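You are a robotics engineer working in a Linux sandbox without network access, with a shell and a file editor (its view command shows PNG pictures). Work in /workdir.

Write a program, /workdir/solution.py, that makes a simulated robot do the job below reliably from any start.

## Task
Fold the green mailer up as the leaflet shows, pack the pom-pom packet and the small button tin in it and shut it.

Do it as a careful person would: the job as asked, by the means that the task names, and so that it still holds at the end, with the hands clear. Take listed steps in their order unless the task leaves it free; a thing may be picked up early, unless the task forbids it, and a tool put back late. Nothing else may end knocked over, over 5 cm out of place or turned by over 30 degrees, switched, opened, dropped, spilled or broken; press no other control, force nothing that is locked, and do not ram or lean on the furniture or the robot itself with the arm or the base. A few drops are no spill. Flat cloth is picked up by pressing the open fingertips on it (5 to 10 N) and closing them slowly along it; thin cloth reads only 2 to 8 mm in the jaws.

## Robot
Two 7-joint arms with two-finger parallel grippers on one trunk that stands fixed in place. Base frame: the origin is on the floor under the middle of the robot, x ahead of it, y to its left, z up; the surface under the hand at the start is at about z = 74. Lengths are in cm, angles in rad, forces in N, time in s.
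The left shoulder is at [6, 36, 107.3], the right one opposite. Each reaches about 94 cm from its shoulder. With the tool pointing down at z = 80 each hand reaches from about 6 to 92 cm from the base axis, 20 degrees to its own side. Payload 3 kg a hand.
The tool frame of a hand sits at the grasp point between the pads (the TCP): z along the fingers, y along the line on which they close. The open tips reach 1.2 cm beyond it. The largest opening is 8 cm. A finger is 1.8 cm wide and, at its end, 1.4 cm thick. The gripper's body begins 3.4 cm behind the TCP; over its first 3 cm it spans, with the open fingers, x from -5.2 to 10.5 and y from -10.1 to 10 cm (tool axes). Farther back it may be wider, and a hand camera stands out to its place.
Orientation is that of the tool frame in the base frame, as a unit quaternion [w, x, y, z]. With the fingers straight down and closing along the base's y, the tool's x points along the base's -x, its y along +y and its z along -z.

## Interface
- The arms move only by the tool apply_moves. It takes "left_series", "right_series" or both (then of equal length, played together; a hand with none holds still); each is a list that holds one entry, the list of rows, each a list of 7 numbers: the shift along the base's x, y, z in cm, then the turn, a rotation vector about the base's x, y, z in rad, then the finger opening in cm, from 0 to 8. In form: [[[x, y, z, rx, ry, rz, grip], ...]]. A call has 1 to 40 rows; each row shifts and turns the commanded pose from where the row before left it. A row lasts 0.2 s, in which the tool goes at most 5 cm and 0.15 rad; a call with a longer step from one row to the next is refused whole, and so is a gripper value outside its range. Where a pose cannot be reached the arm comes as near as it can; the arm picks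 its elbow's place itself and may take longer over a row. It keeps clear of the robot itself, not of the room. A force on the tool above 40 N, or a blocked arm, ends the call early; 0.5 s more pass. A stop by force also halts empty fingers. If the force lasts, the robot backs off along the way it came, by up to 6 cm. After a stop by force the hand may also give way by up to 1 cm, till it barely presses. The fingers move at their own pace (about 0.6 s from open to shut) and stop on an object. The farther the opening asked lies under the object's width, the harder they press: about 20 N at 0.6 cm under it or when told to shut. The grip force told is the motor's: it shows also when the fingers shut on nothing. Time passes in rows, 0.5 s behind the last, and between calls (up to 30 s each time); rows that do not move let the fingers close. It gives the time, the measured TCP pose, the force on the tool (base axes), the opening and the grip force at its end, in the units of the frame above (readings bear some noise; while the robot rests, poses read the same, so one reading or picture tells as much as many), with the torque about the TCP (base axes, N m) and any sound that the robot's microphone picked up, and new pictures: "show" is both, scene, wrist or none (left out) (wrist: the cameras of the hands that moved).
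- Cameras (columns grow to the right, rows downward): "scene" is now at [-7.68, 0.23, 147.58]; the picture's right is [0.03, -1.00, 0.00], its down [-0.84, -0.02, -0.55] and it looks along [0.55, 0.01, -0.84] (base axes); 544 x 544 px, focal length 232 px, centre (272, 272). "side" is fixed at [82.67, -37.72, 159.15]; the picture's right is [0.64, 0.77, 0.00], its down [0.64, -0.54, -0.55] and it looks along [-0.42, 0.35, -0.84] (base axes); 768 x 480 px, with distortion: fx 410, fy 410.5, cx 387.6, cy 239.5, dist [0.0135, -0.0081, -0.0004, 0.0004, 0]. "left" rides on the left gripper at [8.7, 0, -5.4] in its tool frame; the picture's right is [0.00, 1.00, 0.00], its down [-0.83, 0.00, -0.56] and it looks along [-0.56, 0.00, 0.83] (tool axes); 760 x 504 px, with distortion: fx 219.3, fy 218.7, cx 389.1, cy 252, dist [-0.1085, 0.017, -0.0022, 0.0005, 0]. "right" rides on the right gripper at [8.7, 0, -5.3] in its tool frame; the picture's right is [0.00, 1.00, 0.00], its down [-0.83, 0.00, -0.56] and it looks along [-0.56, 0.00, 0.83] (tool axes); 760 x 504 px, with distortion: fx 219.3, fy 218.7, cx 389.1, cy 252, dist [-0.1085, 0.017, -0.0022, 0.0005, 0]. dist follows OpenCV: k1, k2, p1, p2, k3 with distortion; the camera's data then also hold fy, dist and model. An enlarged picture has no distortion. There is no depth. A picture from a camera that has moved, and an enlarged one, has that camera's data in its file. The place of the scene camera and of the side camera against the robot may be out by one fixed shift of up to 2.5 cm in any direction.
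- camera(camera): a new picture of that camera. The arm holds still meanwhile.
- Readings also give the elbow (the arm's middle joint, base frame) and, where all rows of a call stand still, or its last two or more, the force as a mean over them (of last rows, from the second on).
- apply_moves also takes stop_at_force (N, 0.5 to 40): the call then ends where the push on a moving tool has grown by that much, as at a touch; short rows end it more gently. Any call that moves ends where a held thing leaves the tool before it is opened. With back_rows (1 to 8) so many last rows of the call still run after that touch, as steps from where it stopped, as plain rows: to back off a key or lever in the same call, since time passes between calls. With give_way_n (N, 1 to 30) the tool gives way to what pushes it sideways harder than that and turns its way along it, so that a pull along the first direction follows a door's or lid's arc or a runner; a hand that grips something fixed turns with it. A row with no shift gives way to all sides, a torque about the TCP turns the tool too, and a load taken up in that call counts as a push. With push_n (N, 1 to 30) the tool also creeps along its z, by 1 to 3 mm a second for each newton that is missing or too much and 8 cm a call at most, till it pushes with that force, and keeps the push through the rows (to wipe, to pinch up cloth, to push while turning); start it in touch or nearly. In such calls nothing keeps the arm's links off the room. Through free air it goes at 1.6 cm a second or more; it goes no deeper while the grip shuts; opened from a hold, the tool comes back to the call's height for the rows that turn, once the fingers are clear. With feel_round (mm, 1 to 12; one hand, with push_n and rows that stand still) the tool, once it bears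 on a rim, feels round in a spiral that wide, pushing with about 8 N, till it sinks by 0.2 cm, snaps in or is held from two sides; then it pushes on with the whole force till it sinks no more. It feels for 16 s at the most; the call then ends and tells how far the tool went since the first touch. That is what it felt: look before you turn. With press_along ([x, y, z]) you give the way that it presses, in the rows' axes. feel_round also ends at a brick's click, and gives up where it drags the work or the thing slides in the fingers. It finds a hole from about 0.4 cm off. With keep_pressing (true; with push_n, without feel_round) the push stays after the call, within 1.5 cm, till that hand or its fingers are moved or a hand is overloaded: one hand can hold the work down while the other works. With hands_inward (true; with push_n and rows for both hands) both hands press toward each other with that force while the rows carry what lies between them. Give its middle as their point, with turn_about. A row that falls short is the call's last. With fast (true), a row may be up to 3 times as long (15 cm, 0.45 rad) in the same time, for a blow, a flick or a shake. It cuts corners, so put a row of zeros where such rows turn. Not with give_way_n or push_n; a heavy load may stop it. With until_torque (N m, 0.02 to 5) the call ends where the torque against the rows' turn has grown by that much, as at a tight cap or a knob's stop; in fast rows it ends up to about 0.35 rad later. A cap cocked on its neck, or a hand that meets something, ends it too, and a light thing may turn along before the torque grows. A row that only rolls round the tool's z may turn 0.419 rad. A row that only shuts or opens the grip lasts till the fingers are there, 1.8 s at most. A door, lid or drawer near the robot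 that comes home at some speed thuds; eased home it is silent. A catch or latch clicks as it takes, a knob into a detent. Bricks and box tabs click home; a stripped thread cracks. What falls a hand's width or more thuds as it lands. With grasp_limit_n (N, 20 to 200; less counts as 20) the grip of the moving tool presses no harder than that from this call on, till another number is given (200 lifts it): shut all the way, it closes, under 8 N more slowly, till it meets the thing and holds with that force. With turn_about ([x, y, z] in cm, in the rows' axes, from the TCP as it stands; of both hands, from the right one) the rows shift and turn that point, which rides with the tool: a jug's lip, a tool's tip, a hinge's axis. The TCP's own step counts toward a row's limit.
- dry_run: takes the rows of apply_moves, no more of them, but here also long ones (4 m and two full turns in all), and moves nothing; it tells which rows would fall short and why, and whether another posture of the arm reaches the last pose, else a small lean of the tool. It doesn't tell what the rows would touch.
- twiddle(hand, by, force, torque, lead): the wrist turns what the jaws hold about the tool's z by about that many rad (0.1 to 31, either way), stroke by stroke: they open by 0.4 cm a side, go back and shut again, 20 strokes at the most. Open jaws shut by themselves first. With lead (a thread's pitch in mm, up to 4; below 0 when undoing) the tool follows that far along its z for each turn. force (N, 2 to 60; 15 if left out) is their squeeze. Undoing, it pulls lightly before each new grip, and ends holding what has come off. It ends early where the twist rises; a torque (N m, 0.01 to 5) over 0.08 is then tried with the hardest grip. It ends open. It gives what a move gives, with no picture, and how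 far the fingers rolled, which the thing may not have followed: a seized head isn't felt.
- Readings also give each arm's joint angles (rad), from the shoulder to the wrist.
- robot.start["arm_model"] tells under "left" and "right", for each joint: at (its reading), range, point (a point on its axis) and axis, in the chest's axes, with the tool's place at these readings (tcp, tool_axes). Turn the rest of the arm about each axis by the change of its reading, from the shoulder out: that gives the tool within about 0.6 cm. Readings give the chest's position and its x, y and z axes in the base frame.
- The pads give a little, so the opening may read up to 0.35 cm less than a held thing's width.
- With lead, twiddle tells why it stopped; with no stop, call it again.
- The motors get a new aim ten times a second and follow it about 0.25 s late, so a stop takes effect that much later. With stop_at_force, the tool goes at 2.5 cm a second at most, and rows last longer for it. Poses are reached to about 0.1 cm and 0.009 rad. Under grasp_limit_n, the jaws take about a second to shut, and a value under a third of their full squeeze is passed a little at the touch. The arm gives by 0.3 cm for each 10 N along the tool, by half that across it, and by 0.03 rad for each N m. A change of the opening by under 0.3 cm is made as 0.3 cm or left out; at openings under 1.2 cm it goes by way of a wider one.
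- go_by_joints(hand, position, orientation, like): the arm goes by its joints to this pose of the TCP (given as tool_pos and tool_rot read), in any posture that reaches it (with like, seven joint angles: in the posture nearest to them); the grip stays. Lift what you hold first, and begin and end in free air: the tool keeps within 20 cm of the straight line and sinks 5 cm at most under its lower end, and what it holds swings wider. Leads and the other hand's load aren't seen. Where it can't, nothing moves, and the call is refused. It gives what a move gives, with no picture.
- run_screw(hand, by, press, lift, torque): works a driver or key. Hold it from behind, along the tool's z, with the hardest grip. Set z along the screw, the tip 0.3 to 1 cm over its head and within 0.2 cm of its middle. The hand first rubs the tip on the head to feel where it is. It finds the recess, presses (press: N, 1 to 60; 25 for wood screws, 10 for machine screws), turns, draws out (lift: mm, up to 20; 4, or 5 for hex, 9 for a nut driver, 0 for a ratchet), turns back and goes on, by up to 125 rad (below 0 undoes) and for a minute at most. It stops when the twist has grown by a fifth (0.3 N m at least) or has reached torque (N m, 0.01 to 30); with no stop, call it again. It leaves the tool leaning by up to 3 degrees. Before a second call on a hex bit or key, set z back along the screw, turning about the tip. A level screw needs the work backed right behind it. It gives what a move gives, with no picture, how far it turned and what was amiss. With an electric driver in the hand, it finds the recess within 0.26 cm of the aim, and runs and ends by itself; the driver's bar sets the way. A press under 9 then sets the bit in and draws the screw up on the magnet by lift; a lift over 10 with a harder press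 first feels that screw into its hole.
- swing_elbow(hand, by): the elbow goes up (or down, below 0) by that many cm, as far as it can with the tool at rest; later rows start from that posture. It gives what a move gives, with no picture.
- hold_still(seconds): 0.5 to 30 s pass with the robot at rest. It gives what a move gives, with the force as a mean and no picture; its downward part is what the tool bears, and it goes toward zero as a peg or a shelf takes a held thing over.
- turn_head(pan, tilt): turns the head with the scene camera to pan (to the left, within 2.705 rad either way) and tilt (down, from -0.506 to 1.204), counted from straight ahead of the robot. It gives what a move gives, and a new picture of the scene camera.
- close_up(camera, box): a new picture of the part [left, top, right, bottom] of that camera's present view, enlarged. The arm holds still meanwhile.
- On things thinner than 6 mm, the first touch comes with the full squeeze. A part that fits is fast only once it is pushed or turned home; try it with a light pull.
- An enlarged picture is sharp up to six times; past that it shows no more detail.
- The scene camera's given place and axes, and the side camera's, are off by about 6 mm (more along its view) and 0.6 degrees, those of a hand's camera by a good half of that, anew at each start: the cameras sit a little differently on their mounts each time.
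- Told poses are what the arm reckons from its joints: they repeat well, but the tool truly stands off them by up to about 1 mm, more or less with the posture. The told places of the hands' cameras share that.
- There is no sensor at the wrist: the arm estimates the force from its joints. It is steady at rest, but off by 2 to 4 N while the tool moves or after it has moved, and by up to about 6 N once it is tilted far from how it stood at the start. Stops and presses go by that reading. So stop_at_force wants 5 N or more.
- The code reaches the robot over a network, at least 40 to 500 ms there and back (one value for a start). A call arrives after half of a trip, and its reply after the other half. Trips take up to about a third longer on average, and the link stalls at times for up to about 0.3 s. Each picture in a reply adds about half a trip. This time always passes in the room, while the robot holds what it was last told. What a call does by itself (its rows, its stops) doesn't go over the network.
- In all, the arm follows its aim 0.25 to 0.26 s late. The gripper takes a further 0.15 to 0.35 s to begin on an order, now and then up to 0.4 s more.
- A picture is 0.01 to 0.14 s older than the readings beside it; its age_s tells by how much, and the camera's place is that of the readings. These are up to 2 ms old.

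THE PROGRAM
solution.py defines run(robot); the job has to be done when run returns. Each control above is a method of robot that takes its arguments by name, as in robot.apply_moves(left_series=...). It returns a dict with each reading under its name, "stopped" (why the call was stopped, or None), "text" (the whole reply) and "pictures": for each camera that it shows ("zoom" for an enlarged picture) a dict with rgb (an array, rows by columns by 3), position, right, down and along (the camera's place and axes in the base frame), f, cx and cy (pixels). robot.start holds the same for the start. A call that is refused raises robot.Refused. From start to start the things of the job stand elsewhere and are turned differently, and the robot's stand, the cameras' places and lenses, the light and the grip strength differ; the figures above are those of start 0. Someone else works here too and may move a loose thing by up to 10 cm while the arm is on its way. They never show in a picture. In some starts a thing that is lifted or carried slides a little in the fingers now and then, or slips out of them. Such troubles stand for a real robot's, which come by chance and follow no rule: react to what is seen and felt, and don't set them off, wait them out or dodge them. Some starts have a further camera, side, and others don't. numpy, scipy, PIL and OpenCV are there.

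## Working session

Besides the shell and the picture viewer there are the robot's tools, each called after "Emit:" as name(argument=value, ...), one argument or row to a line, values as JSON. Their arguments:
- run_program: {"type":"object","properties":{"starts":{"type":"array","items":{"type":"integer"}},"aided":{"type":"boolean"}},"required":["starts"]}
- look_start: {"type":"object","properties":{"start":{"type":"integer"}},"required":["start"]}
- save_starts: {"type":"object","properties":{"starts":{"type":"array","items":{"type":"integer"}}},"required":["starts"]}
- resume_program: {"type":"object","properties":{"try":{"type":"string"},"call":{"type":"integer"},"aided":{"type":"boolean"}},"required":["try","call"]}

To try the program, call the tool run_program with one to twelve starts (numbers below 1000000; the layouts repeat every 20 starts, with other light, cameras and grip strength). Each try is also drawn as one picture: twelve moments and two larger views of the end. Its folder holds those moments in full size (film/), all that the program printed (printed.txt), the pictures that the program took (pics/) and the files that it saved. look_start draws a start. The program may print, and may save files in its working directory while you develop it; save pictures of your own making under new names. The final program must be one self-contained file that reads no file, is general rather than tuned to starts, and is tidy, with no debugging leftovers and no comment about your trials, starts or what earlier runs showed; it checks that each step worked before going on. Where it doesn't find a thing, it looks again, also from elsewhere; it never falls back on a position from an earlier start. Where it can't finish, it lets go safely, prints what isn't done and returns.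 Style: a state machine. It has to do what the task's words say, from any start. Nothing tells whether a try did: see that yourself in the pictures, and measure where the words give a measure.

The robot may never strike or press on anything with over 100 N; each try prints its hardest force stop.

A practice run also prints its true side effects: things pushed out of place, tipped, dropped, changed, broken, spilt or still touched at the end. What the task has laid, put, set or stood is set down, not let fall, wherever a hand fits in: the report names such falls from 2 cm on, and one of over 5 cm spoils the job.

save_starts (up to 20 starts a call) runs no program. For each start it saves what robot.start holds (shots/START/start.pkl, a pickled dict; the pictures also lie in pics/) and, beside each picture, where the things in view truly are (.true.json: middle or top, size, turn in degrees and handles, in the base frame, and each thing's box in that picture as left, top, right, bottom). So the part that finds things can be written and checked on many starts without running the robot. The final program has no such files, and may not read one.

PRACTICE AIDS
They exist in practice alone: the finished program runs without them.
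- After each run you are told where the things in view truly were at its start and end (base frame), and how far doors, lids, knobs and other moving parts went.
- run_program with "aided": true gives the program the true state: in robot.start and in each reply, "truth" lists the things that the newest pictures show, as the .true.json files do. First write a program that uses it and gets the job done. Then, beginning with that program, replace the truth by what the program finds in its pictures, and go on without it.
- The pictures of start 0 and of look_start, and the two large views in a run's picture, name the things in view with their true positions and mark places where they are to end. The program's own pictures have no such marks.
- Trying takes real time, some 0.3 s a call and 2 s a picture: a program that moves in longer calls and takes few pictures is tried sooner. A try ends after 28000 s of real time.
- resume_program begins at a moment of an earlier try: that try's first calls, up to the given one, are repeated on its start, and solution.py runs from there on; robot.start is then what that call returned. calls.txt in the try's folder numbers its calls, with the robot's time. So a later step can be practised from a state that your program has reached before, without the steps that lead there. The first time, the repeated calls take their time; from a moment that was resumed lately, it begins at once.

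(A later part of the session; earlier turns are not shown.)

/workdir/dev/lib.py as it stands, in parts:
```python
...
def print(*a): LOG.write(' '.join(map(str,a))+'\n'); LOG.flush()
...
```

```bash
cd /workdir; cat dev/steps.py
```

```text
NOM=[0.5,0.3,0.2,2.2,0,0.8,0.4]
def home(b,h,w,like=None):
    q=Rot.from_matrix(w[1]).as_quat()
    r=b.r.go_by_joints(hand=h,position=list(map(float,w[0])),orientation=[float(q[3]),*map(float,q[:3])],like=NOM if like is None else [float(x) for x in rad(like)]); b.last=r; b.seen(r); b.cmd[h]=(w[0],w[1]); b.rep('home',[h]) if b.joints else 0
def park(M,s,g=None): return M.at((0,s*20,18),DOWN if 0 else lean(0,0,180),g=g)
def front_wall(b):
    M=look(b,'start'); RH=rot('y',38)@DOWN
    for gap in (0.06,0.05,0.04,0.04):
        b.go(left=M.at((0.5,-1,5),RH,g=8),right=M.at((-11,-4,8),Z(45),g=0))
        press(b,'left',M.at((0.5,-1,0.8),RH),A(0,0,28))
        corner_lift(b,'right',M,(-5.65,0),(-1,0),6.22,45,0.7,36,side=3,key='front',inset=0.5,gap=gap,holder='left')
        b.go(left=M.at((0.5,-1,1.3),RH),v=0.5); M=look(b)
        if now(b,'front')>8: break
    def at(a,r=5.1):
        c,s=cs(a); return M.at((-5.65-r*c-0.15*s,-3,0.15+r*s-0.15*c),rot('y',np.interp(a,(90,145),(-15,-30)))@DOWN,tip=(-0.8,0,1.15))
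    b.go(left=M.at((3.7,3,1.3),RH),right=up(at(6,7.2),1.5)); press(b,'left',M.at((3.7,3,0.8),RH),A(0,0,22)); b.go(right=at(6,7.2),v=0.4)
    b.go(right=[at(12,5.8),at(20,5.3)]+[at(a) for a in range(30,141,10)]+[at(146)],v=0.6); b.wait(6,'held')
    b.go(right=[at(a) for a in range(140,69,-10)]+[up(at(60,7),5)],v=1)
    b.go(left=M.at((3.7,3,1.3),RH),v=0.5); b.go(left=[M.at((6,3,12),RH),park(M,1)],right=park(M,-1)); home(b,'right',park(M,-1))
def pinch(b,M,s):
    h=HAND[s]
    b.go(**{h:[up(pinch_wp(M,s,g=4,x=-6.1),6),pinch_wp(M,s,g=4,x=-6.1)]},v=2)
    b.go(**{h:pinch_wp(M,s,g=1.2,x=-5.8)}); b.go(**{h:pinch_wp(M,s,g=0)},tag='pinch')
def unpinch(b,M,s):
    h=HAND[s]; b.go(**{h:pinch_wp(M,s,g=3)}); b.go(**{h:[up(pinch_wp(M,s,g=3),6),park(M,s)]})
def drag(b,M,s,N):
    k=8; W=[pinch_wp(Frame(*(M.o[:2]+(N.o-M.o)[:2]*i/k),M.deg+(N.deg-M.deg)*i/k),s) for i in range(k+1)]
    b.go(**{HAND[s]:[up(w,0.2) for w in W]+[W[-1]]},v=1.5,w=0.08,tag='drag')
def hold_side(b,M,s,F=15):
    h=HAND[s]; R=lean(s*90,10,s*90)
    b.go(**{h:M.at((0,s*22,14),R,g=8)}); home(b,h,M.at((0,s*20.3,7),R),[-20,30,30,141,-30,12,-55]); press(b,h,M.at((0,s*20.3,0.45),R),A(0,0,F))
def unhold(b,M,s):
    h=HAND[s]; p,R=b.pose(h); b.go(**{h:(p+A(0,0,0.6),R)},v=0.4); b.go(**{h:[(p+A(0,s*2,10),R),park(M,s)]})
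def back_wall(b):
    M=look(b,'front done'); pinch(b,M,-1); drag(b,M,-1,Frame(49,0,0)); M=look(b,'dragged')
    RH=rot('y',38)@DOWN
    b.go(left=[M.at((10,4,8),RH,g=8),M.at((10,4,1.6),RH)]); press(b,'left',M.at((10,4,0.8),RH),A(0,0,16))
    def at(a):
        c,s=cs(a); Rb=rot('y',a*0.4); H=pinch_wp(M0,-1)
        return (M.p(A(5.65-11.3*c,0,11.3*s)+Rb@(H[0]-A(-5.65,0,0))),M.R@Rb@H[1])
    b.go(right=[at(a) for a in range(0,66,5)],v=1,tag='tilt'); b.wait(5); b.go(right=[at(a) for a in range(65,34,-5)],v=1)
    b.go(left=M.at((10,4,1.3),RH),v=0.5); b.go(left=[M.at((15,5,10),RH),M.at((14,22,16),RH),park(M,1)])
    b.go(right=[at(a) for a in range(35,-1,-5)],v=1,tag='down'); hold_side(b,M,1); unpinch(b,M,-1)
    M=look(b,'back set')
    def at(a,r=21.6):
        c,s=cs(a); return M.at((5.65+r*c+0.15*s,0,0.15+r*s-0.15*c),rot('y',np.interp(a,(20,90,150),(-5,15,0)))@DOWN,tip=(0.8,0,1.15),g=0)
    a0=now(b,'back')
    b.go(right=M.at((10,-10,22),DOWN,g=0)); home(b,'right',up(at(a0,24.5),4),[20,65,18,41,-20,75,32])
    b.go(right=at(a0-4,24.5),v=2)
    for A0,A1 in ((a0-3,60),(60,100),(100,135),(135,148),(148,156)):
        b.go(right=[at(a,np.interp(a,(a0,55,100,150),(22.7,22.2,21.2,21))) for a in np.linspace(A0,A1,6)],v=1.2,tag=f'back {A1}',show='scene')
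    b.wait(6,'held')
    b.go(right=[at(a) for a in range(150,69,-10)]+[up(at(70),4)],v=2)
    b.go(right=[M.at((12,-22,28),DOWN),park(M,-1)]); look(b,'back done')
EARS={1:[(7.5,13.2,3.8,65,44,95),(6.1,13.6,3.9,98,45,135),(4.5,13.4,3.8,114,41,155),(3.0,12.5,4.1,120,37,155),(1.6,10.7,4.3,140,26,155),(1.5,8.3,4.4,154,23,176),(2.2,6.5,4.5,158,24,188),(3.2,5.5,4.6,158,26,192)],
-1:[(-6.9,12.4,3.9,100,8,170),(-5.7,12.6,3.8,100,8,170),(-4.7,12.7,3.9,100,8,170),(-3.4,12.3,3.9,100,8,170),(-2.0,10.7,3.9,100,10,170),(-1.5,8.6,3.9,100,12,170),(-2.0,6.9,3.9,100,14,170),(-2.8,6.1,3.9,100,14,170)]}
def pose(M,s,k,d=(0,0,0),g=0): return M.at((k[0]+d[0],s*(k[1]+d[1]),k[2]+d[2]),lean(s*k[3],k[4],s*k[5]),g=g)
def ears(b,M,s):
    h=HAND[s]; K=EARS[1]
    b.go(**{h:M.at((3,s*25,15),lean(0,0,s*130),g=0)}); home(b,h,pose(M,s,K[0],(1.5,6,5)),[15,39,-3,110,55,59,-114]); b.go(**{h:[pose(M,s,K[0],(1.5,4,1)),pose(M,s,K[0],(1.5,0,0))]})
    b.go(**{h:[pose(M,s,k) for k in K[:5]]},v=0.7,w=0.1,tag='be90',show='scene'); b.go(**{h:[pose(M,s,k) for k in K[5:]]},v=0.6,w=0.1,show='scene'); b.wait(5,'be')
    b.go(**{h:[pose(M,s,k) for k in K[6:2:-1]]},v=1.2); K2=EARS[-1]
    b.go(**{h:[pose(M,s,K[3],(-2,2,6)),pose(M,s,K2[0],(-1.2,0,6)),pose(M,s,K2[0],(-1.2,0,0))]},v=2); K=K2
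    b.go(**{h:[pose(M,s,k) for k in K]},v=0.7,w=0.1,show='scene'); b.wait(5,'fe')
    b.go(**{h:[pose(M,s,k) for k in K[6:2:-1]]},v=1.2); b.go(**{h:[pose(M,s,K[3],(0,1,6)),park(M,s)]},tag='ears done')
def pinch2(b,M,s):
    h=HAND[s]; home(b,h,up(pinch_wp(M,s,x=-6.1),7),[-30,38,47,142,-48,3,-34]); pinch(b,M,s)
def be_wp(e,az,ln,sp,g,r,h):
    R=lean(az,ln,sp); c,sn=cs(e); u=A(-sn,c,0); n=A(-c,-sn,0)
    sg=-np.sign(R[:,1]@n); P=np.array([(a,sg*g/2,z) for a in(-.9,.9) for z in(1.2,0)])@R.T
    p=A(5.65,8.99,h)+r*u-R@A(0,sg*g/2,1.2); p=p-n*(((p+P-A(5.65,8.99,0))@n).max()+0.15)
    return (p,R,g)
MIR=np.diag([1.,-1,1])
def put(M,s,w,d=(0,0,0),g=None):
    """a left-hand pose in mailer coordinates, for the hand on side s"""
    p,R=w[0]+A(*d),w[1]
    if s<0: p,R=MIR@p,MIR@R@MIR
    return (M.p(p),M.R@R,w[2] if g is None else g)
BE=[(0,88,28,92,8,4.5,1.4),(15,90,28,96,7.8,4.5,1.4),(30,94,28,106,6.8,4.5,1.7),(50,102,25,130,5.4,4.5,2.8),(70,120,17,156,4.4,4.5,3.6),(90,180,13,174,3.4,4.5,3.8),(110,200,17,180,3.0,4.6,4.0),(125,207,20,182,3.0,4.7,4.2),(138,210,22,184,3.0,4.7,4.3)]
FE=[(-20,4.4,2.3),(0,4.3,2.3),(20,4.2,2.3),(40,4.1,2.4),(60,4.1,2.6),(80,4.1,2.8),(100,4.1,3.0),(120,4.1,3.2),(135,4.1,3.4),(145,4.1,3.5)]
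def fe_wp(e,r,h):
    c,sn=cs(e); P=A(-5.65,8.99,h)+r*A(sn,c,0)-0.15*A(c,-sn,0); R=lean(90,38,180); t=np.interp(e,(85,95),(-0.8,0.8))
    return (P-R@A(t,4,1.2),R,8)
def ears(b,M,s,back=True):
    h=HAND[s]; K=[be_wp(*k) for k in BE]; P=lambda w,d=(0,0,0),g=None: put(M,s,w,d,g)
    if back:
        stage(b,M,s,P(K[0]),[-10,22,23,131,50,34,-122]); b.go(**{h:[P(K[0],(2.5,5,2)),P(K[0],(2.5,0,0))]})
        b.go(**{h:[P(k) for k in K[:3]]},v=0.5,w=0.08,tag='be30')
        b.go(**{h:[P(k) for k in K[3:6]]},v=0.5,w=0.08,show='scene'); b.go(**{h:[P(k) for k in K[6:]]},v=0.6,w=0.1,show='scene'); b.wait(5,'be')
        b.go(**{h:[P(K[7]),P(K[6]),P(K[5],g=4),P(K[5],(-1,1,6),g=4)]},v=1.2)
    K=[fe_wp(*k) for k in FE]
    stage(b,M,s,P(K[0]),[10,10,10,140,80,30,-50]); b.go(**{h:[P(K[0],(-2,2,6)),P(K[0],(-2,0,0.3)),P(K[0])]},v=2)
    b.go(**{h:[P(k) for k in K[:3]]},v=0.5,w=0.1,tag='fe20',show='scene')
    b.go(**{h:[P(k) for k in K[3:]]},v=0.7,w=0.1,show='scene'); b.wait(5,'fe')
    b.go(**{h:[P(k) for k in K[8:4:-1]]},v=1.2); b.go(**{h:[P(K[5],(0,2,6)),park(M,s)]},tag='ears done')
def raise_side(b,M,s,lift=3.0):
    h=HAND[s]; o=HAND[-s]; P=lambda w,d=(0,0,0),g=None: put(M,s,w,d,g); H=pinch_wp(M,-s)
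    def pad(y,z,ln,x): R=lean(90,ln,180); return (A(x,y,z)-R@A(0,4,1.2),R,8)
    def arc(a):
        c,sn=cs(a); ln=np.interp(a,(30,90),(33,15)); cl,sl=cs(ln); x=np.interp(a,(15,60),(-4.2,-2))
        return pad(9.32+13.2*c+0.15*sn-1.5*sl+np.interp(a,(50,90),(0,0.3)),0.15+13.2*sn-1.5*cl,ln,x)
    stage(b,M,s,P(pad(24.5,8,33,-4.2)),[0,25,20,135,75,40,-55]); b.go(**{h:P(pad(24.5,6,33,-4.2))}); b.go(**{h:P(pad(24,1.15,33,-4.2)),o:up(H,lift)},v=1,tag='lifted',show='scene')
    b.go(**{h:P(pad(21.6,1.15,33,-4.2))},v=0.4,tag='hook',show='scene')
    b.go(**{h:[P(pad(21.4,1.3,33,-4.2)),P(arc(15))],o:[up(H,0.3),up(H,-0.2)]},v=0.4,tag='down',show='scene')
    b.go(**{h:[P(arc(a)) for a in range(20,51,5)]},v=0.8,tag='50',show='scene')
    b.go(**{h:[P(arc(a)) for a in range(55,91,5)]},v=0.8,tag='90',show='scene'); b.wait(4,'held')
    b.go(**{h:[P(arc(a)) for a in range(85,44,-10)]+[P(arc(45),(0,1,5))]},v=1.5); look(b,'raised')
def roll_side(b,M,s):
    h=HAND[s]; R=lean(0,0,180); g=4.5; X=-1.5
    def P(y,z,g=g): return M.at((X,s*(y+g/2+1.45),z),R,g=g)
    def arc(a): c,sn=cs(a); return P(9.32+13.2*c+0.15*sn,13.2*sn-1.3)
    def roll(f,r):
        c,sn=cs(f); c2,s2=cs(f/2); return P(9.32-0.68*s2-r*sn+0.15*c,6.46+0.68*c2+r*c+0.15*sn)
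    b.go(**{h:[up(arc(38),8),arc(38)]},v=2)
    b.go(**{h:[arc(a) for a in range(45,91,5)]},v=0.8,tag='90',show='scene')
    b.go(**{h:[roll(f,np.interp(f,(0,90),(5.1,4.9))) for f in range(10,51,10)]},v=0.6,tag='roll50',show='scene')
    b.go(**{h:[roll(f,np.interp(f,(0,90),(5.1,4.9))) for f in range(60,91,10)]},v=0.6,tag='roll90',show='scene')
    b.go(**{h:[P(3.8,5.5),P(3.8,4),P(3.9,2.6)]},v=0.5,tag='down',show='scene')
    for gg in(3.3,2.3,1.3): b.go(**{h:M.at((X,s*(9.55-max(gg,1.1)/2),2.6),R,g=gg)},v=0.15,tag=f'g{gg}')
    for z in (2.3,2.0,1.8,1.6,1.4,1.2):
        b.go(**{h:M.at((X,s*9,z),R)},v=0.1,tag=f'z{z}')
        if b.force(h)[2]>25: break
    b.go(**{h:M.at((X,s*9,z),R,g=0.3)},show='both')
    b.wait(3,'shut'); b.go(**{h:M.at((X,s*9,z),R,g=3)},tag='open'); b.go(**{h:[M.at((X,s*9,10),R),park(M,s)]}); look(b,'side done')
def nudge(b,M,s,x=3.3):
    h=HAND[s]; P=lambda x,z: M.at((x,s*4,z),DOWN,g=0)
    b.go(**{h:[M.at((4,s*20,27),DOWN,g=0),P(15.5,27),P(15.5,20)]}); b.go(**{h:[P(10,21),P(x,21.3)]},v=0.8); b.wait(2); look(b,'nudge')
    b.go(**{h:[P(9,21.3),P(11,27)]},v=0.5); b.go(**{h:M.at((2,s*20,27),DOWN)}); b.sync(h); look(b,'nudged')
def stage(b,M,s,w,like,far=(-2,27,15)):
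    """go to the orientation of w and the posture like, well off the mailer"""
    h=HAND[s]; p=M.p(far[0],s*far[1],far[2]); b.go(**{h:(p,None,w[2])}); home(b,h,(p,w[1]),like)
def pinch2(b,M,s):
    stage(b,M,s,pinch_wp(M,s,g=4),[-30,30,40,140,-30,20,-40],far=(-7,22,15)); pinch(b,M,s)
def sweep_wp(M,a,r,ln):
    c,s=cs(a); R=rot('y',ln)@DOWN; n=A(s,0,-c); P=np.array([(x,0,z) for x,z in((.9,1.0),(.7,1.2),(-.9,1.0),(-.7,1.2))]); tip=P[np.argmin(P@R.T@n)]
    return M.at(A(5.65+r*c,0,0.15+r*s)+0.15*n,R,tip=tip,g=0)
SW=[(100,21,18),(120,21,25),(128,17,33),(135,12,33),(142,8,30),(147,5.8,25),(152,5.7,21),(158,5.7,17)]
def overfold(b,M):
    b.go(right=[M.at((4,-18,28),DOWN,g=0),M.at((16,0,27),DOWN),sweep_wp(M,66,21,10)]); b.go(right=[sweep_wp(M,83,21,15)]+[sweep_wp(M,*k) for k in SW[:2]],v=1.2,tag='120')
    b.go(right=[sweep_wp(M,*k) for k in SW[2:5]],v=1,tag='142',show='scene'); b.go(right=[sweep_wp(M,*k) for k in SW[5:]],v=0.4,show='scene'); b.wait(6,'held')
    b.go(right=[sweep_wp(M,*k) for k in SW[6::-1]]+[sweep_wp(M,80,21,15),up(sweep_wp(M,80,21,15),5)],v=1.5); b.go(right=[M.at((8,-22,28),DOWN),park(M,-1)]); look(b,'back done')
DEEP=[(70,120,17,156,4.4,4.5,3.6),(90,180,13,174,3.4,4.5,3.8),(110,200,15,180,3.0,4.5,4.0),(130,200,16,180,3.0,4.4,4.1),(150,195,17,180,3.0,4.3,4.2),(165,190,17,180,3.0,4.2,4.2),(175,190,17,180,3.0,4.2,4.2)]
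def deep(b,M,s):
    h=HAND[s]; K=[be_wp(*k) for k in DEEP]; P=lambda w,d=(0,0,0),g=None: put(M,s,w,d,g)
    stage(b,M,s,P(K[1]),[10,10,10,140,30,30,-20]); b.go(**{h:[P(K[1],(-0.5,3.2,6),g=6),P(K[1],(-0.5,3.2,0),g=6),P(K[1],(0,1.3,0),g=6)]}); b.go(**{h:P(K[1])},v=0.5)
    b.go(**{h:[P(k) for k in K[2:5]]},v=0.5,tag='150',show='scene'); b.go(**{h:P(K[5])},v=0.4,tag='165',show='scene'); b.go(**{h:P(K[6])},v=0.4,tag='175',show='scene'); b.wait(5,'held')
    b.go(**{h:[P(k) for k in K[5:0:-1]]+[P(K[1],g=4.5),P(K[1],(-1,0.5,6),g=4.5),park(M,s)]},v=1.2); look(b,'deep')
def roll_side(b,M,s,X=-0.7,ln=10):
    h=HAND[s]; R=lean(180,ln,180); g=4.5
    def P(y,z,g=g): return M.at((X,s*(y+g/2+1.45),z),R,g=g)
    def arc(a): c,sn=cs(a); return P(9.32+13.2*c+0.15*sn,13.2*sn-1.3)
    def roll(f,r):
        c,sn=cs(f); c2,s2=cs(f/2); return P(9.32-0.68*s2-r*sn+0.15*c,6.46+0.68*c2+r*c+0.15*sn)
    b.go(**{h:[up(arc(38),8),arc(38)]},v=2)
    b.go(**{h:[arc(a) for a in range(45,91,5)]},v=0.8,tag='90',show='scene')
    b.go(**{h:[roll(f,np.interp(f,(0,90),(5.1,4.9))) for f in range(10,51,10)]},v=0.6,tag='roll50',show='scene')
    b.go(**{h:[roll(f,np.interp(f,(0,90),(5.1,4.9))) for f in range(60,91,10)]},v=0.6,tag='roll90',show='scene')
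    b.go(**{h:[P(3.8,5.5),P(3.8,4),P(3.9,2.6)]},v=0.5,tag='down',show='scene')
    for gg in(3.3,2.3,1.3): b.go(**{h:M.at((X,s*(9.55-max(gg,1.1)/2),2.6),R,g=gg)},v=0.15,tag=f'g{gg}')
    for z in (2.3,2.0,1.8,1.6,1.4,1.2):
        b.go(**{h:M.at((X,s*9,z),R)},v=0.1,tag=f'z{z}')
        if b.force(h)[2]>22: break
    b.go(**{h:M.at((X,s*9,z),R,g=0.3)},show='both')
    b.wait(3,'shut'); b.go(**{h:M.at((X,s*9,z),R,g=3)},tag='open'); b.go(**{h:[M.at((X,s*9,10),R),park(M,s)]}); look(b,'side done')
BE=BE[:6]+DEEP[2:]
def stage(b,M,s,w,like,far=(-4,28,24)):
    h=HAND[s]; p=M.p(far[0],s*far[1],far[2]); b.go(**{h:(p,None,w[2])},tag='far' if b.joints else None); home(b,h,(p,w[1]),like)
def pinch2(b,M,s):
    stage(b,M,s,pinch_wp(M,s,g=4),[-30,30,40,140,-30,20,-40],far=(-7,22,20)); pinch(b,M,s)
def ears(b,M,s):
    h=HAND[s]; K=[be_wp(*k) for k in BE]; P=lambda w,d=(0,0,0),g=None: put(M,s,w,d,g)
    stage(b,M,s,P(K[0]),[-10,22,23,131,50,34,-122]); b.go(**{h:[P(K[0],(2.5,6,3)),P(K[0],(2.5,0,0))]})
    b.go(**{h:[P(k) for k in K[:6]]},v=0.5,w=0.08,tag='be90',show='scene'); b.go(**{h:[P(k) for k in K[6:9]]},v=0.6,w=0.1,tag='150',show='scene')
    b.go(**{h:P(K[9])},v=0.4,tag='165',show='scene'); b.go(**{h:P(K[10])},v=0.4,show='scene'); b.wait(5,'be')
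    b.go(**{h:[P(k) for k in K[9:5:-1]]+[P(K[5],g=4),P(K[5],(-1,1,6),g=4)]},v=1.2)
    K=[fe_wp(*k) for k in FE]
    stage(b,M,s,P(K[0]),[10,10,10,140,80,30,-50]); b.go(**{h:[P(K[0],(-2,2,6)),P(K[0],(-2,0,0.3)),P(K[0])]},v=2)
    b.go(**{h:[P(k) for k in K[:3]]},v=0.5,w=0.1)
    b.go(**{h:[P(k) for k in K[3:]]},v=0.7,w=0.1,show='scene'); b.wait(5,'fe')
    b.go(**{h:[P(k) for k in K[8:4:-1]]},v=1.2); b.go(**{h:[P(K[5],(0,2,6)),park(M,s)]},tag='ears done')
def roll_wps(ln=19):
    R=lean(180,ln,180); tipz=1.2*cs(ln)[0]+0.7*cs(ln)[1]
    def P(y,z,g): return (A(np.interp(z,(5,10),(-1.5,-3)),y+g/2,z+tipz),R,g)
    def arc(a): c,sn=cs(a); return P(9.32+13.2*c+0.15*sn+1.45,13.2*sn-2.0,4.9)
    def roll(f,r): c,sn=cs(f); c2,s2=cs(f/2); return P(9.32-0.68*s2-r*sn+0.15*c+1.45,6.46+0.68*c2+r*c+0.15*sn,4.9)
    def fork(f,r=4.05): c,sn=cs(f); y=8.64-r*c-0.15*sn; return P(y,6.55-r*sn+0.15*c,9.5-y)
    return [arc(a) for a in range(38,91,4)],[roll(f,np.interp(f,(0,90),(4.7,5.4))) for f in range(10,91,10)],[fork(f) for f in (10,25,40,50,60,70,80)]
def roll_side(b,M,s):
    h=HAND[s]; P=lambda w,d=(0,0,0),g=None: put(M,s,w,d,g); a,r,f=roll_wps()
    b.go(**{h:[P(a[0],(0,0,8)),P(a[0])]},v=2); b.go(**{h:[P(w) for w in a]},v=0.8,tag='90',show='scene')
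    b.go(**{h:[P(w) for w in r]},v=0.6,tag='roll90',show='scene')
    for i,w in enumerate(f): b.go(**{h:P(w)},v=0.25,tag=f'fork{i}',show='scene')
    w=(A(-1.5,9,f[-1][0][2]),f[-1][1],1.0); b.go(**{h:P(w)},v=0.15,tag='g1',show='scene')
    for dz in np.arange(0.3,2,0.3):
        b.go(**{h:P(w,(0,0,-dz))},v=0.1,tag=f'dz{dz:.1f}')
        if b.force(h)[2]>18 or 'click' in b.last['text']: break
    b.go(**{h:P(w,(0,0,-dz),g=0.3)},show='both',tag='shut')
    b.go(**{h:P(w,(0,0,-dz+0.3),g=3)},tag='open'); b.go(**{h:P(w,(0,0,9),g=3)}); b.go(**{h:park(M,s)}); look(b,'side done')
def roll_wps():
    def P(y,z,g,ln=19): return (A(np.interp(z,(5,10),(-1.8,-3)),y+g/2,z+1.2*cs(ln)[0]+0.7*cs(ln)[1]),lean(180,ln,180),g)
    def arc(a): c,sn=cs(a); return P(9.32+13.2*c+0.15*sn+1.45,13.2*sn-2.0,4.9)
    def roll(f,r): c,sn=cs(f); c2,s2=cs(f/2); return P(9.32-0.68*s2-r*sn+0.15*c+1.45,6.46+0.68*c2+r*c+0.15*sn,4.9)
    def fork(f,r=4.05): c,sn=cs(f); y=8.64-r*c-0.15*sn; return P(y,6.55-r*sn+0.15*c,9.5-y,np.interp(f,(10,50),(19,4)))
    return [arc(a) for a in range(38,91,4)],[roll(f,np.interp(f,(0,90),(4.7,5.4))) for f in range(10,91,10)],[fork(f) for f in (10,25,40,50,60,70)]
def roll_side(b,M,s):
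    h=HAND[s]; P=lambda w,d=(0,0,0),g=None: put(M,s,w,d,g); a,r,f=roll_wps()
    b.go(**{h:[P(a[0],(0,0,8)),P(a[0])]},v=2); b.go(**{h:[P(w) for w in a]},v=0.8,tag='90',show='scene')
    b.go(**{h:[P(w) for w in r]},v=0.6,tag='roll90',show='scene')
    for i,w in enumerate(f): b.go(**{h:P(w)},v=0.25,tag=f'fork{i}' if i>3 else None,show='scene' if i>3 else 'none')
    z=f[-1][0][2]-0.2; W=lambda g,y: (A(-1.8,y,z),f[-1][1],g)
    for g,y in ((1.8,8.6),(1.4,8.75),(0.9,8.9),(0,9)): b.go(**{h:P(W(g,y))},v=0.1,tag=f'g{g}',show='scene')
    b.wait(1,'wait'); b.go(**{h:P(W(0,9))},grasp_limit_n=70,tag='70N',show='scene'); w=W(0,9)
    b.go(**{h:P(w,(0,0,0.3))},v=0.05,tag='up',show='scene')
    for dz in np.arange(0.2,2,0.3):
        b.go(**{h:P(w,(0,0,-dz))},v=0.1,tag=f'dz{dz:.1f}')
        if b.force(h)[2]>22 or 'click' in b.last['text']: break
    b.go(**{h:P(w,(0,0,-dz),g=2)},show='both',tag='open')
    b.go(**{h:P(w,(0,0,-dz+0.6),g=3)}); b.go(**{h:P(w,(-1,0,9),g=3)}); b.go(**{h:park(M,s)}); look(b,'side done')
def pinch_wp(M,s,z=5.2,g=None,y=5.9,x=-5.65): return M.at((x,s*y,z),lean(s*90,36,s*90),g=g)
def raise_side(b,M,s,lift=3.0):
    h=HAND[s]; o=HAND[-s]; P=lambda w,d=(0,0,0),g=None: put(M,s,w,d,g); H=b.cmd[o]
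    def pad(y,z,ln,x): R=lean(90,ln,180); return (A(x,y,z)-R@A(0,4,1.2),R,8)
    def arc(a):
        c,sn=cs(a); ln=np.interp(a,(30,90),(33,15)); cl,sl=cs(ln); x=np.interp(a,(15,60),(-4.2,-2))
        return pad(9.32+13.2*c+0.15*sn-1.5*sl+np.interp(a,(50,90),(0,0.3)),0.15+13.2*sn-1.5*cl,ln,x)
    stage(b,M,s,P(pad(24.5,8,33,-4.2)),[0,25,20,135,75,40,-55]); b.go(**{h:P(pad(24.5,6,33,-4.2))}); b.go(**{h:P(pad(24,1.15,33,-4.2)),o:up(H,lift)},v=1,tag='lifted',show='scene')
    b.go(**{h:P(pad(21.6,1.15,33,-4.2))},v=0.4)
    b.go(**{h:[P(pad(21.4,1.3,33,-4.2)),P(arc(15))],o:[up(H,0.3),up(H,-0.2)]},v=0.4)
    b.go(**{h:[P(arc(a)) for a in range(20,91,5)]},v=0.8,show='scene'); b.wait(4,'held')
    b.go(**{h:[P(arc(a)) for a in range(85,44,-10)]+[P(arc(45),(0,1,5))]},v=1.5); look(b,'raised')
def roll_side(b,M,s):
    h=HAND[s]; P=lambda w,d=(0,0,0),g=None: put(M,s,w,d,g); a,r,f=roll_wps()
    b.go(**{h:[P(a[0],(0,0,8)),P(a[0])]},v=2); b.go(**{h:[P(w) for w in a]},v=0.8)
    b.go(**{h:[P(w) for w in r]},v=0.6,tag='roll90',show='scene')
    for i,w in enumerate(f): b.go(**{h:P(w)},v=0.25)
    z=f[-1][0][2]-0.1; W=lambda g,y: (A(-1.8,y,z),f[-1][1],g)
    for g,y in ((1.8,8.6),(1.4,8.8),(0,9)): b.go(**{h:P(W(g,y))},v=0.1,tag=f'g{g}',show='scene')
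    w=W(0,9); b.wait(1,'wait'); b.go(**{h:P(w,g=3)}); b.go(**{h:P(w,(-1,0,9),g=3)}); b.go(**{h:park(M,s)}); look(b,'side done')
def home(b,h,w,like=None):
    q=Rot.from_matrix(w[1]).as_quat()
    for i in range(2):
        r=b.r.go_by_joints(hand=h,position=list(map(float,w[0])),orientation=[float(q[3]),*map(float,q[:3])],like=NOM if like is None else [float(x) for x in rad(like)]); b.last=r; b.seen(r); b.sync(h)
        if np.linalg.norm(b.cmd[h][0]-w[0])<0.3: break
        print('HOME SHORT',[l for l in r['text'].split('\n') if not l.startswith(('time_s','left_','right_','chest','head'))]); b.rep('home',[h])
    if b.joints: b.rep('home',[h])
def side_wp(M,s,z=0,y=9.25,g=8): return M.at((0,s*y,6.65+z),lean(s*90,60,s*90),tip=(0.9,0,1.0),g=g)
WING=[(-5,88,28,92,8),(15,90,28,96,7.8),(30,94,28,106,6.8),(50,102,25,130,5.4),(70,120,19,156,4.4),(90,180,18,174,3.4),(110,195,20,180,3.0),(130,195,20,180,3.0),(145,190,20,180,3.0),(155,190,20,180,3.0)]
def wing_wps(x0=5.3):
    o=[]
    for k in WING:
        p,R,g=be_wp(*k,4.0,11.5); o.append((p+A(x0-5.65-2.2*cs(k[0])[0]*min(1,(k[0]+5)/20),-0.79,0),R,g))
    return o
def flap_wp(L,f,r=4.6,y=3.5,g=None):
    """hand along the flap; L: lid from upright, f: flap from upright"""
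    return (A(5.8-10.97*cs(L)[1]-r*cs(f)[1],y,6.45+10.97*cs(L)[0]+r*cs(f)[0]),lean(180,f,90),g)
def fork_wp(L,t=108,r=4.2,ln=18,y=3.0):
    cl,sl=cs(L); cf,sf=cs(L+t); C=A(5.8-10.97*sl,y,6.45+10.97*cl); R=lean(180,ln,90); e=A(cs(ln)[0],0,cs(ln)[1])
    F=C+r*A(-sf,0,cf)+0.15*A(cf,0,sf); n=A(cl,0,sl); g=min(8,(0.15-(F-C)@n)/(e@n))
    return (F+e*g/2-1.2*R[:,2],R,g)
```

```bash
cd /workdir; cat dev/model.py dev/kin.py dev/py; tail -3 runs/041_start15/calls.txt; cat runs/041_start15/log.txt | tail -30 | cut -c1-220; ls runs/041_start15 runs/041_start15/film
```

```text
import sys; sys.path.insert(0,'/workdir/dev')
from lib import *
import builtins; print=builtins.print
def mir(P,sx=1,sy=1): return [(x*sx,y*sy) for x,y in P]
def sym(P): return P+mir(P[::-1],1,-1)
EAR=[(11.7,8.99),(11.55,11.85),(10.1,14.25),(6.45,14.25),(6.0,13.9),(5.95,8.99)]
WING=[(22.4,8.2),(20.5,13.65),(17.0,13.65),(16.1,13.1),(14.4,11.9),(13.4,10.9),(12.8,10.0),(12.35,8.9),(12.3,8.2)]
PAN={'base':(None,None,None,sym([(-5.65,9.25),(5.65,9.25)])),
 'front':('base',(-5.65,0),(-1,0),sym([(-11.87,9.1),(-5.65,9.1)])),
 'back':('base',(5.65,0),(1,0),sym([(5.65,9.1),(11.95,9.1)])),
 'lid':('back',(11.95,0),(1,0),sym([(11.95,8.35),(22.92,8.35)])),
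 'tuck':('lid',(22.92,0),(1,0),sym([(22.92,7.8),(26.4,7.8),(27.9,7.2),(28.62,5.6)]))}
for n,s in (('L',1),('R',-1)):
    PAN[n+'fe']=('front',(0,8.99*s),(0,s),mir(EAR,-1,s)); PAN[n+'be']=('back',(0,8.99*s),(0,s),mir(EAR,1,s))
    PAN[n+'w']=('lid',(0,8.2*s),(0,s),mir(WING,1,s))
    PAN[n+'o']=('base',(0,9.32*s),(0,s),mir([(-5.85,9.32),(-5.85,15.63),(5.85,15.63),(5.85,9.32)],1,s))
    PAN[n+'t']=(n+'o',(0,15.63*s),(0,s),mir([(-5.85,15.63),(-5.85,16.31),(5.85,16.31),(5.85,15.63)],1,s))
    PAN[n+'i']=(n+'t',(0,16.31*s),(0,s),mir([(-5.4,16.31),(-5.1,22.5),(5.1,22.5),(5.4,16.31)],1,s))
def frames(q):
    T={}
    for n,(par,o,u,_) in PAN.items():
        if par is None: T[n]=(np.eye(3),A(0,0,0.15)); continue
        R=rot((u[1],-u[0],0),q.get(n,0)); o=A(*o,0); Rp,tp=T[par]; T[n]=(Rp@R,tp+Rp@(o-R@o))
    return T
def samples(P,d=0.4):
    P=np.array(P,np.float32); lo,hi=P.min(0),P.max(0)
    G=np.stack(np.meshgrid(np.arange(lo[0],hi[0],d),np.arange(lo[1],hi[1],d)),-1).reshape(-1,2)
    G=[g for g in G if cv2.pointPolygonTest(P,(float(g[0]),float(g[1])),False)>=0]
    for a,c in zip(P,np.roll(P,-1,0)): G+=list(np.linspace(a,c,int(np.linalg.norm(a-c)/0.2)+2))
    G=np.array(G); return np.c_[G,G[:,0]*0]
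SAM={n:samples(v[3]) for n,v in PAN.items()}
def box(x,y,z): return (A(np.mean(x),np.mean(y),np.mean(z)),A(np.ptp(x),np.ptp(y),np.ptp(z))/2,np.eye(3))
def hand(g):
    H={}
    for n,s in(('+',1),('-',-1)):
        H['tip'+n]=box((-.9,.9),(s*g/2,s*(g/2+1.45)),(-.7,1.2))
        H['fin'+n]=(A(0,s*(g/2+1.35),-1.3),A(.95,.65,1.2),rot('x',s*30))
        H['fb'+n]=box((-1.05,1.05),(s*g/2,s*(g/2+2.65)),(-3.6,-2.2))
    H['body']=box((-2.2,2.2),(-10.1,10.1),(-6,-3.4)); H['body2']=box((-3.2,3.2),(-10.2,10.2),(-10.3,-5.2))
    H['black']=box((-5.2,-3.2),(-1.8,1.8),(-8.5,-4)); H['cam']=(A(8.7,0,-5.4),A(1.4,1.4,1.4),rot('y',-34))
    H['stalk']=(A(5.5,0,-7.6),A(3,.6,.6),rot('y',-30)); H['l7']=box((-4,4),(-4,4),(-16,-10.3))
    H['l7b']=(A(0,0,-13),A(4,4,2.8),rot('z',45)); H['grip']=(A(-4.3,-4.3,-13.5),A(3.2,2.2,2),rot('z',45))
    H['l6']=box((-4.6,4.6),(-4.6,4.6),(-26,-16))
    return H
def sdf(B,P):
    c,h,R=B; d=np.abs((P-c)@R)-h; return np.linalg.norm(np.maximum(d,0),axis=1)+np.minimum(d.max(1),0)
def bpts(B,d=0.8):
    c,h,R=B; G=np.stack(np.meshgrid(*[np.linspace(-a,a,max(2,int(2*a/d)+1)) for a in h]),-1).reshape(-1,3)
    G=G[(np.abs(np.abs(G)-h)<1e-6).any(1)]; return c+G@R.T
def card(q):
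    T=frames(q); return {n:SAM[n]@T[n][0].T+T[n][1] for n in PAN}
def clear(w,C,other=None):
    """w=(tcp,R,g) in M coordinates -> {(handpart,thing):distance}"""
    p,R,g=w; H=hand(g); out={}
    for n,P in C.items():
        L=(P-p)@R
        for k,B in H.items(): out[k,n]=sdf(B,L).min()-0.15
    for k,B in H.items():
        c,h,Rb=B; out[k,'table']=(p+R@c)[2]-np.abs((R@Rb)[2])@h
    if other is not None:
        for n,B in hand(other[2]).items():
            L=(bpts(B)@other[1].T+other[0]-p)@R
            for k,B2 in H.items(): out[k,'o.'+n]=sdf(B2,L).min()
    return out
def report(tag,seq,lim=0.8,skip=()):
    """seq: [(w,q,other)] ; prints the closest pairs over the sequence"""
    best={}
    for i,(w,q,o) in enumerate(seq):
        for k,d in clear(w,card(q),o).items():
            if d<best.get(k,(lim*(2.5 if k[1][:2]=='o.' else 1),))[0]: best[k]=(d,i)
    print(tag+':',', '.join(f'{a}/{b} {d:.1f}@{i}' for (a,b),(d,i) in sorted(best.items(),key=lambda t:t[1])[:14] if b not in skip and (a,b) not in skip))
M0=Frame(0,0,0,0)
def draw(items,name='/tmp/s.png',views=((200,35),(270,0),(180,0),(180,89)),S=11,W=480):
    rows=[]
    for ws,q in items:
        r=[]
        for az,el in views:
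            d=A(np.cos(rad(az))*np.cos(rad(el)),np.sin(rad(az))*np.cos(rad(el)),np.sin(rad(el))); x=np.cross(A(0,0,1),d); x/=np.linalg.norm(x); y=np.cross(x,d)
            im=np.full((W*3//4,W,3),255,np.uint8); F=[]; T=frames(q)
            for n,v in PAN.items(): F.append((np.c_[v[3],np.zeros(len(v[3]))]@T[n][0].T+T[n][1],(120,200,120)))
            for w,col in zip(ws,((255,170,150),(150,170,255))):
                for c,h,R in hand(w[2]).values():
                    for a in range(3):
                        for s in(-1,1):
                            e=np.roll(np.array([(s,-1,-1),(s,1,-1),(s,1,1),(s,-1,1)]),a,1)*h; F.append(((c+e@R.T)@w[1].T+w[0],col))
            for P,col in sorted(F,key=lambda f:f[0].mean(0)@d):
                uv=np.int32(np.c_[(P-A(0,0,8))@x,(P-A(0,0,8))@y]*S+(W/2,W*3/8)); cv2.fillPoly(im,[uv],col); cv2.polylines(im,[uv],True,(0,0,0),1,cv2.LINE_AA)
            r.append(im)
        rows.append(np.hstack(r))
    cv2.imwrite(name,np.vstack(rows))
import sys,pickle; sys.path.insert(0,'/workdir/dev')
from model import *
AM=pickle.load(open('/workdir/shots/17/start.pkl','rb'))['arm_model']
class Arm:
    def __init__(s,h):
        m=AM[h]; s.at=np.array(m['at']); s.lim=np.array(m['range']); s.P=np.array(m['point'])+A(0,0,107.3); s.ax=np.array(m['axis']); s.tcp=np.array(m['tcp'])+A(0,0,107.3); s.R=np.array(m['tool_axes']).T; s.h=h
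    def fk(s,q):
        R=np.eye(3); t=np.zeros(3); P=[];X=[]
        for i in range(7):
            P.append(R@s.P[i]+t); X.append(R@s.ax[i]); r=Rot.from_rotvec(s.ax[i]*(q[i]-s.at[i])).as_matrix(); t=t+R@(s.P[i]-r@s.P[i]); R=R@r
        p=R@s.tcp+t; P=np.array(P); X=np.array(X)
        return p,R@s.R,np.r_[np.cross(X,p-P).T,X.T*30],P
    def ik(s,p,R,q,pull=0,n=60):
        q=np.array(q,float); mid=s.lim.mean(1); half=np.ptp(s.lim,axis=1)/2
        for i in range(n):
            p0,R0,J,_=s.fk(q); e=np.r_[p-p0,rvec(R@R0.T)*30]
            if np.linalg.norm(e)<0.02 and (not pull or i>25): break
            e*=min(1,8/max(1e-9,np.linalg.norm(e))); Ji=J.T@np.linalg.inv(J@J.T+np.eye(6)*1.0); u=(q-mid)/half
            g=-np.sign(u)*np.maximum(np.abs(u)-0.75,0)*1.0-pull*A(0,0,q[2],0,0,0,0)
            q=np.clip(q+Ji@e+(np.eye(7)-np.linalg.pinv(J)@J)@g*(i<n-10),s.lim[:,0],s.lim[:,1])
        return q,np.linalg.norm(e)
ARM={h:Arm(h) for h in HANDS}
def reach(tag,h,ws,places=((35,0),(45,0),(56,0))):
    """ws in M0 coordinates; prints worst joint margins"""
    a=ARM[h]; o=[]
    for x,y in places:
        off=A(x,y,74); q=A(0.7,0.3,0,2.2,0,0.8,0.7); worst=(999,); err=0
        for i,w in enumerate(ws):
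            q,e=a.ik(w[0]+off,w[1],q,pull=0.5*(i==0),n=150 if i==0 else 40); err=max(err,e)
            m=np.degrees(np.minimum(q-a.lim[:,0],a.lim[:,1]-q)); worst=min(worst,(int(m.min()),int(m.argmin())+1,i,int(np.degrees(q[2]))))
        o.append(f"x{x}: m{worst[0]} j{worst[1]}@{worst[2]} q3={worst[3]}"+(f" ERR{err:.1f}" if err>0.1 else ''))
    print(' reach',tag,h,' | '.join(o))
def capsules(h,q):
    a=ARM[h]; p,R,J,P=a.fk(q); X=J[3:].T/30; s=1 if h=='right' else -1
    W=P[4]; f=X[4]*s; y=X[5]; z=R[:,2]; F=P[6]
    if f@(W-P[3])<0: f=-f
    return {'fore':(W-f*38,W-f*24,6),'slim':(W-f*20+s*y*7,W-f*4+s*y*9.5,3),'disc':(W+s*y*3,W+s*y*8,4.8),'w6':(W-s*y*1,W+s*y*2,5),'w7':(F-z*4.5,F+z*6.5,4.5),'elb':(P[3]-X[3]*5,P[3]+X[3]*5,6)}
def cpts(c): return np.linspace(c[0],c[1],8)
def armgap(ql,qr,g=(0,0)):
    L=capsules('left',ql); Rr=capsules('right',qr); o={}
    for a,ca in L.items():
        for b,cb in Rr.items(): o[a,b]=np.linalg.norm(cpts(ca)[:,None]-cpts(cb),axis=2).min()-ca[2]-cb[2]
    for h,q,C,i in (('left',ql,Rr,0),('right',qr,L,1)):
        p,R=ARM[h].fk(q)[:2]; H=hand(g[i])
        for k in ('body2','cam','black','grip'):
            for b,cb in C.items(): o[(k,b) if i==0 else (b,k)]=sdf(H[k],(cpts(cb)-p)@R).min()-cb[2]
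    return sorted((round(float(d),1),k) for k,d in o.items())
def posture(h,w,q1,place):
    """IK with joint 1 held at q1 (deg); best of some seeds"""
    a=ARM[h]; lim=a.lim.copy(); a.lim[0]=rad(q1)+A(-1e-3,1e-3); best=None; p=w[0]+A(*place,74)
    for q7 in(-2.2,0.3):
        q=A(rad(q1),0.7,rad(40-q1),2.2,0.5,0.6,q7)
        for i in range(70):
            p0,R0,J,_=a.fk(q); e=np.r_[p-p0,rvec(w[1]@R0.T)*30]; n=np.linalg.norm(e)
            if n<0.02: break
            J=J[:,1:]; q[1:]=np.clip(q[1:]+np.linalg.solve(J.T@J+np.eye(6),J.T@e*min(1,8/n)),lim[1:,0],lim[1:,1])
        if n<0.05: best=q; break
    a.lim[:]=lim; return best
def dense(ws,d=2,t=8):
    o=[ws[0]]
    for a,c in zip(ws,ws[1:]):
        r=rvec(c[1]@a[1].T); k=int(max(np.linalg.norm(c[0]-a[0])/d,np.degrees(np.linalg.norm(r))/t))+1
        o+=[(a[0]+(c[0]-a[0])*i/k,Rot.from_rotvec(r*i/k).as_matrix()@a[1])+tuple(c[2:]) for i in range(1,k+1)]
    return o
def follow(h,ws,q,place):
    a=ARM[h]; Q=[]; err=0
    for w in dense(ws):
        for i in range(25):
            p0,R0,J,_=a.fk(q); e=np.r_[w[0]+A(*place,74)-p0,rvec(w[1]@R0.T)*30]; n=np.linalg.norm(e)
            if n<0.02: break
            q=np.clip(q+J.T@np.linalg.solve(J@J.T+np.eye(6),e),a.lim[:,0],a.lim[:,1])
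        Q.append(q); err=max(err,n)
    Q=np.array(Q); m=np.degrees(np.minimum(Q-a.lim[:,0],a.lim[:,1]-Q)); return Q,(int(m.min()),int(m.min(0).argmin())+1,round(float(err),1))
deg=lambda q:str([int(round(x)) for x in np.degrees(q)]).replace(' ','')
def scan(tag,h,ws,hold,place,q1s=(-30,-15,0,15,30),hq=(-30,-15,0,15)):
    o='left' if h=='right' else 'right'; print(tag)
    HQ=[(x,posture(o,hold,x,place)) for x in hq]; HQ=[(x,q) for x,q in HQ if q is not None]
    print('  holder',*[deg(q) for x,q in HQ])
    for q1 in q1s:
        q=posture(h,ws[0],q1,place)
        if q is None: continue
        Q,m=follow(h,ws,q,place)
        g=[min(armgap(*((q,qo) if h=='left' else (qo,q)))[0] for q in Q[::-2]) for x,qo in HQ]
        print('  ',deg(Q[0]),'->',deg(Q[-1]),m,'gap',[x[0] for x in g],g[0][1] if g else '')
#!/bin/bash
cd /workdir; PYTHONPATH=/workdir/dev:$PYTHONPATH exec python3 "$@"
327 754.6 s camera
328 754.8 s camera
329 755.1 s close_up
<start> [51.63  0.25] -0.4 || [51.6, 0.2, 74.2] -90 0 lid=10 back=88 front=90 Lbe=90 Lo=0 Lt=-0 Rt=81 Li=0
[far] t=674 |r F=-1,1,0 rq=[-8,-12,30,153,10,37,12] || [51.6, 0.2, 74.1] -90 0 lid=10 back~=88 Lbe=90 Lo=0 Lt=-0 Rt=81 Li=0
[home] t=679 |r ERR=[-0.68  3.04 -3.93] 26d F=0,-2,-1 rq=[-79,52,84,148,-27,41,-84] || [51.6, 0.2, 74.1] -90 0 back~=88 Lbe=90 Lo=0 Lt=-0 Rt=81 Li=0 Ri=98
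  STOP None stopped in row 12 (right hand): the force on the tool passed its limit at 45 N (the readings are from after the stop); the commanded pose is now the measured one
[pinch] t=685 |r F=-1,0,0 g=0.27/30N rq=[-33,46,51,144,-27,-2,-56] || [51.6, -0.6, 74.2] -90 0 lid=8 back=88 front=90 Lbe=90 Rt=81 Ri=98
[lifted] t=695 |l F=-0,-0,0 |r F=-1,-0,-2 g=0.27/31N || [51.6, -0.6, 76.3] -90 0 back=88 front=90 Lo=0 Lt=-0 Rt=81 Li=0 Ri=98
[held] t=711 |l F=0,3,-0 |r ERR=[ 0.11 -0.05  0.22] 0d F=2,-1,3 g=0.27/31N || [51.8, -0.7, 74.1] -91 0 lid=7 front=90 back~=88 Lt=7 Rt=81 Li=6 Ri=98
<raised> [51.73 -0.6 ] -0.1 || [51.7, -0.6, 74.1] -90 0 lid=7 back=89 front=90 Lt=1 Rt=81 Li=1 Ri=98
[roll90] t=727 |l F=-1,2,2 || [51.7, -0.7, 74.1] -91 0 front=90 back~=88 Lbe=90 Lo=90 Lt=76 Rt=81 Li=10 Ri=98
[g1.8] t=739 |l F=-0,-2,4 g=2.07/14N || [51.7, -0.7, 74.1] -91 0 front=90 back~=88 Lbe=90 Lo=89 Lt=94 Rt=81 Li=68 Ri=98
[g1.4] t=741 |l ERR=[ 0.04 -0.2   0.18] 1d F=-1,-3,6 g=1.79/18N || [51.7, -0.6, 74.1] -90 0 front=90 back~=88 Lbe=90 Lo=89 Lt=85 Rt=81 Li=81 Ri=98
[g0] t=742 |l F=-2,1,8 g=0.9/31N || [51.7, -0.6, 74.1] -90 0 front=90 back~=88 Lbe=90 Lo=90 Lt=70 Rt=81 Li=110 Ri=98
[wait] t=744 |l F=-1,2,8 g=0.9/31N |r F=1,-1,6 g=0.27/31N || [51.7, -0.6, 74.1] -90 0 front=90 back~=88 Lbe=90 Lo=90 Lt=71 Rt=81 Li=109 Ri=98
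<side done> [51.67 -0.62] -0.4 || [51.7, -0.6, 74.2] -90 0 lid=7 back=88 front=90 Rt=81 Li=100 Ri=98
<end> [51.67 -0.97] -0.3 || [51.7, -1.0, 74.1] -90 0 back~=88 Lbe=90 Lo=90 Lt=79 Rt=81 Li=100 Ri=98
runs/041_start15:
calls.txt
film
film.png
log.txt
pics
printed.txt
solution.py

runs/041_start15/film:
00_561s.png
01_629s.png
02_663s.png
03_667s.png
04_695s.png
05_706s.png
06_714s.png
07_727s.png
08_741s.png
09_749s.png
10_755s.png
11_755s.png
```

View /workdir/start0/pics/000_scene.png

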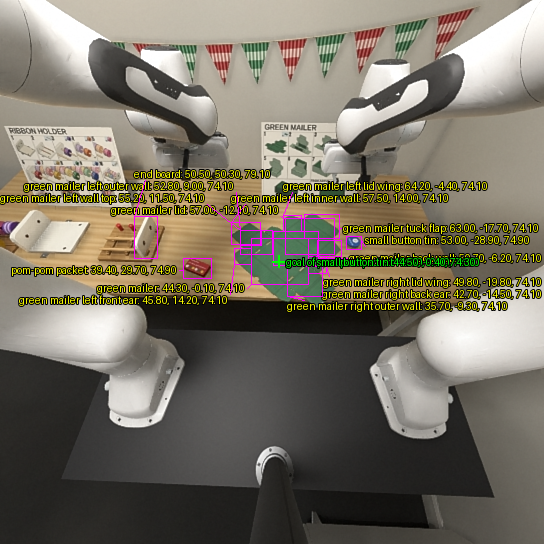

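View /workdir/runs/041_start15/film/11_755s.png

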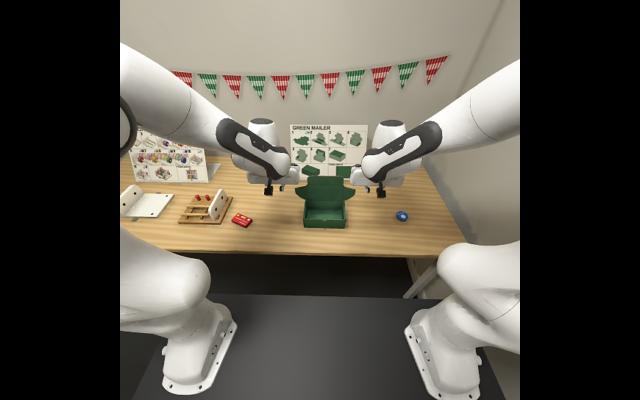

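```bash
cd /workdir; ls runs/041_start15/pics | tail -8; python3 - <<'E'
import json,glob
f=sorted(glob.glob('shots/15/pics/*scene*.true.json'))[0]
d=json.load(open(f))
for t in (d if isinstance(d,list) else d['things']):
    if 'green mailer ' in t['name'] and 'tuck' not in t['name']: continue
    print(t)
E
```

```text
377_scene.json
377_scene.png
380_scene.json
380_scene.png
381_scene.json
381_scene.png
382_zoom.json
382_zoom.png
{'name': 'green mailer', 'centre': [48.0, -5.0, 74.1], 'size': [18.6, 11.3, 0.3], 'yaw': -71.0, 'tilt': 0, 'foot_top_z': [74.0, 74.3], 'box': [259, 287, 321, 326]}
{'name': 'pom-pom packet', 'centre': [48.7, 37.9, 74.9], 'size': [8.5, 4.8, 1.9], 'yaw': 66.0, 'tilt': 0, 'foot_top_z': [74.0, 75.9], 'box': [151, 290, 181, 311]}
{'name': 'small button tin', 'centre': [53.1, -38.1, 74.9], 'size': [5.3, 5.3, 1.9], 'yaw': -72.0, 'tilt': 0, 'foot_top_z': [74.0, 75.9], 'box': [375, 287, 392, 302]}
{'name': 'end board', 'centre': [55.5, 50.3, 79.1], 'size': [1.2, 15.6, 7.2], 'yaw': -90.0, 'tilt': 0, 'foot_top_z': [75.5, 82.7], 'box': [120, 257, 146, 301]}
{'name': 'green mailer tuck flap', 'centre': [72.3, 3.5, 74.1], 'handles': [[74.2, 4.1, 74.1]], 'moves': 'turns', 'axis': [0.33, -0.94, 0.0], 'pivot': [69.7, 2.5, 74.1], 'now': -0.0, 'shut_open': [90.0, 0.0], 'box': [249, 250, 288, 265]}
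```

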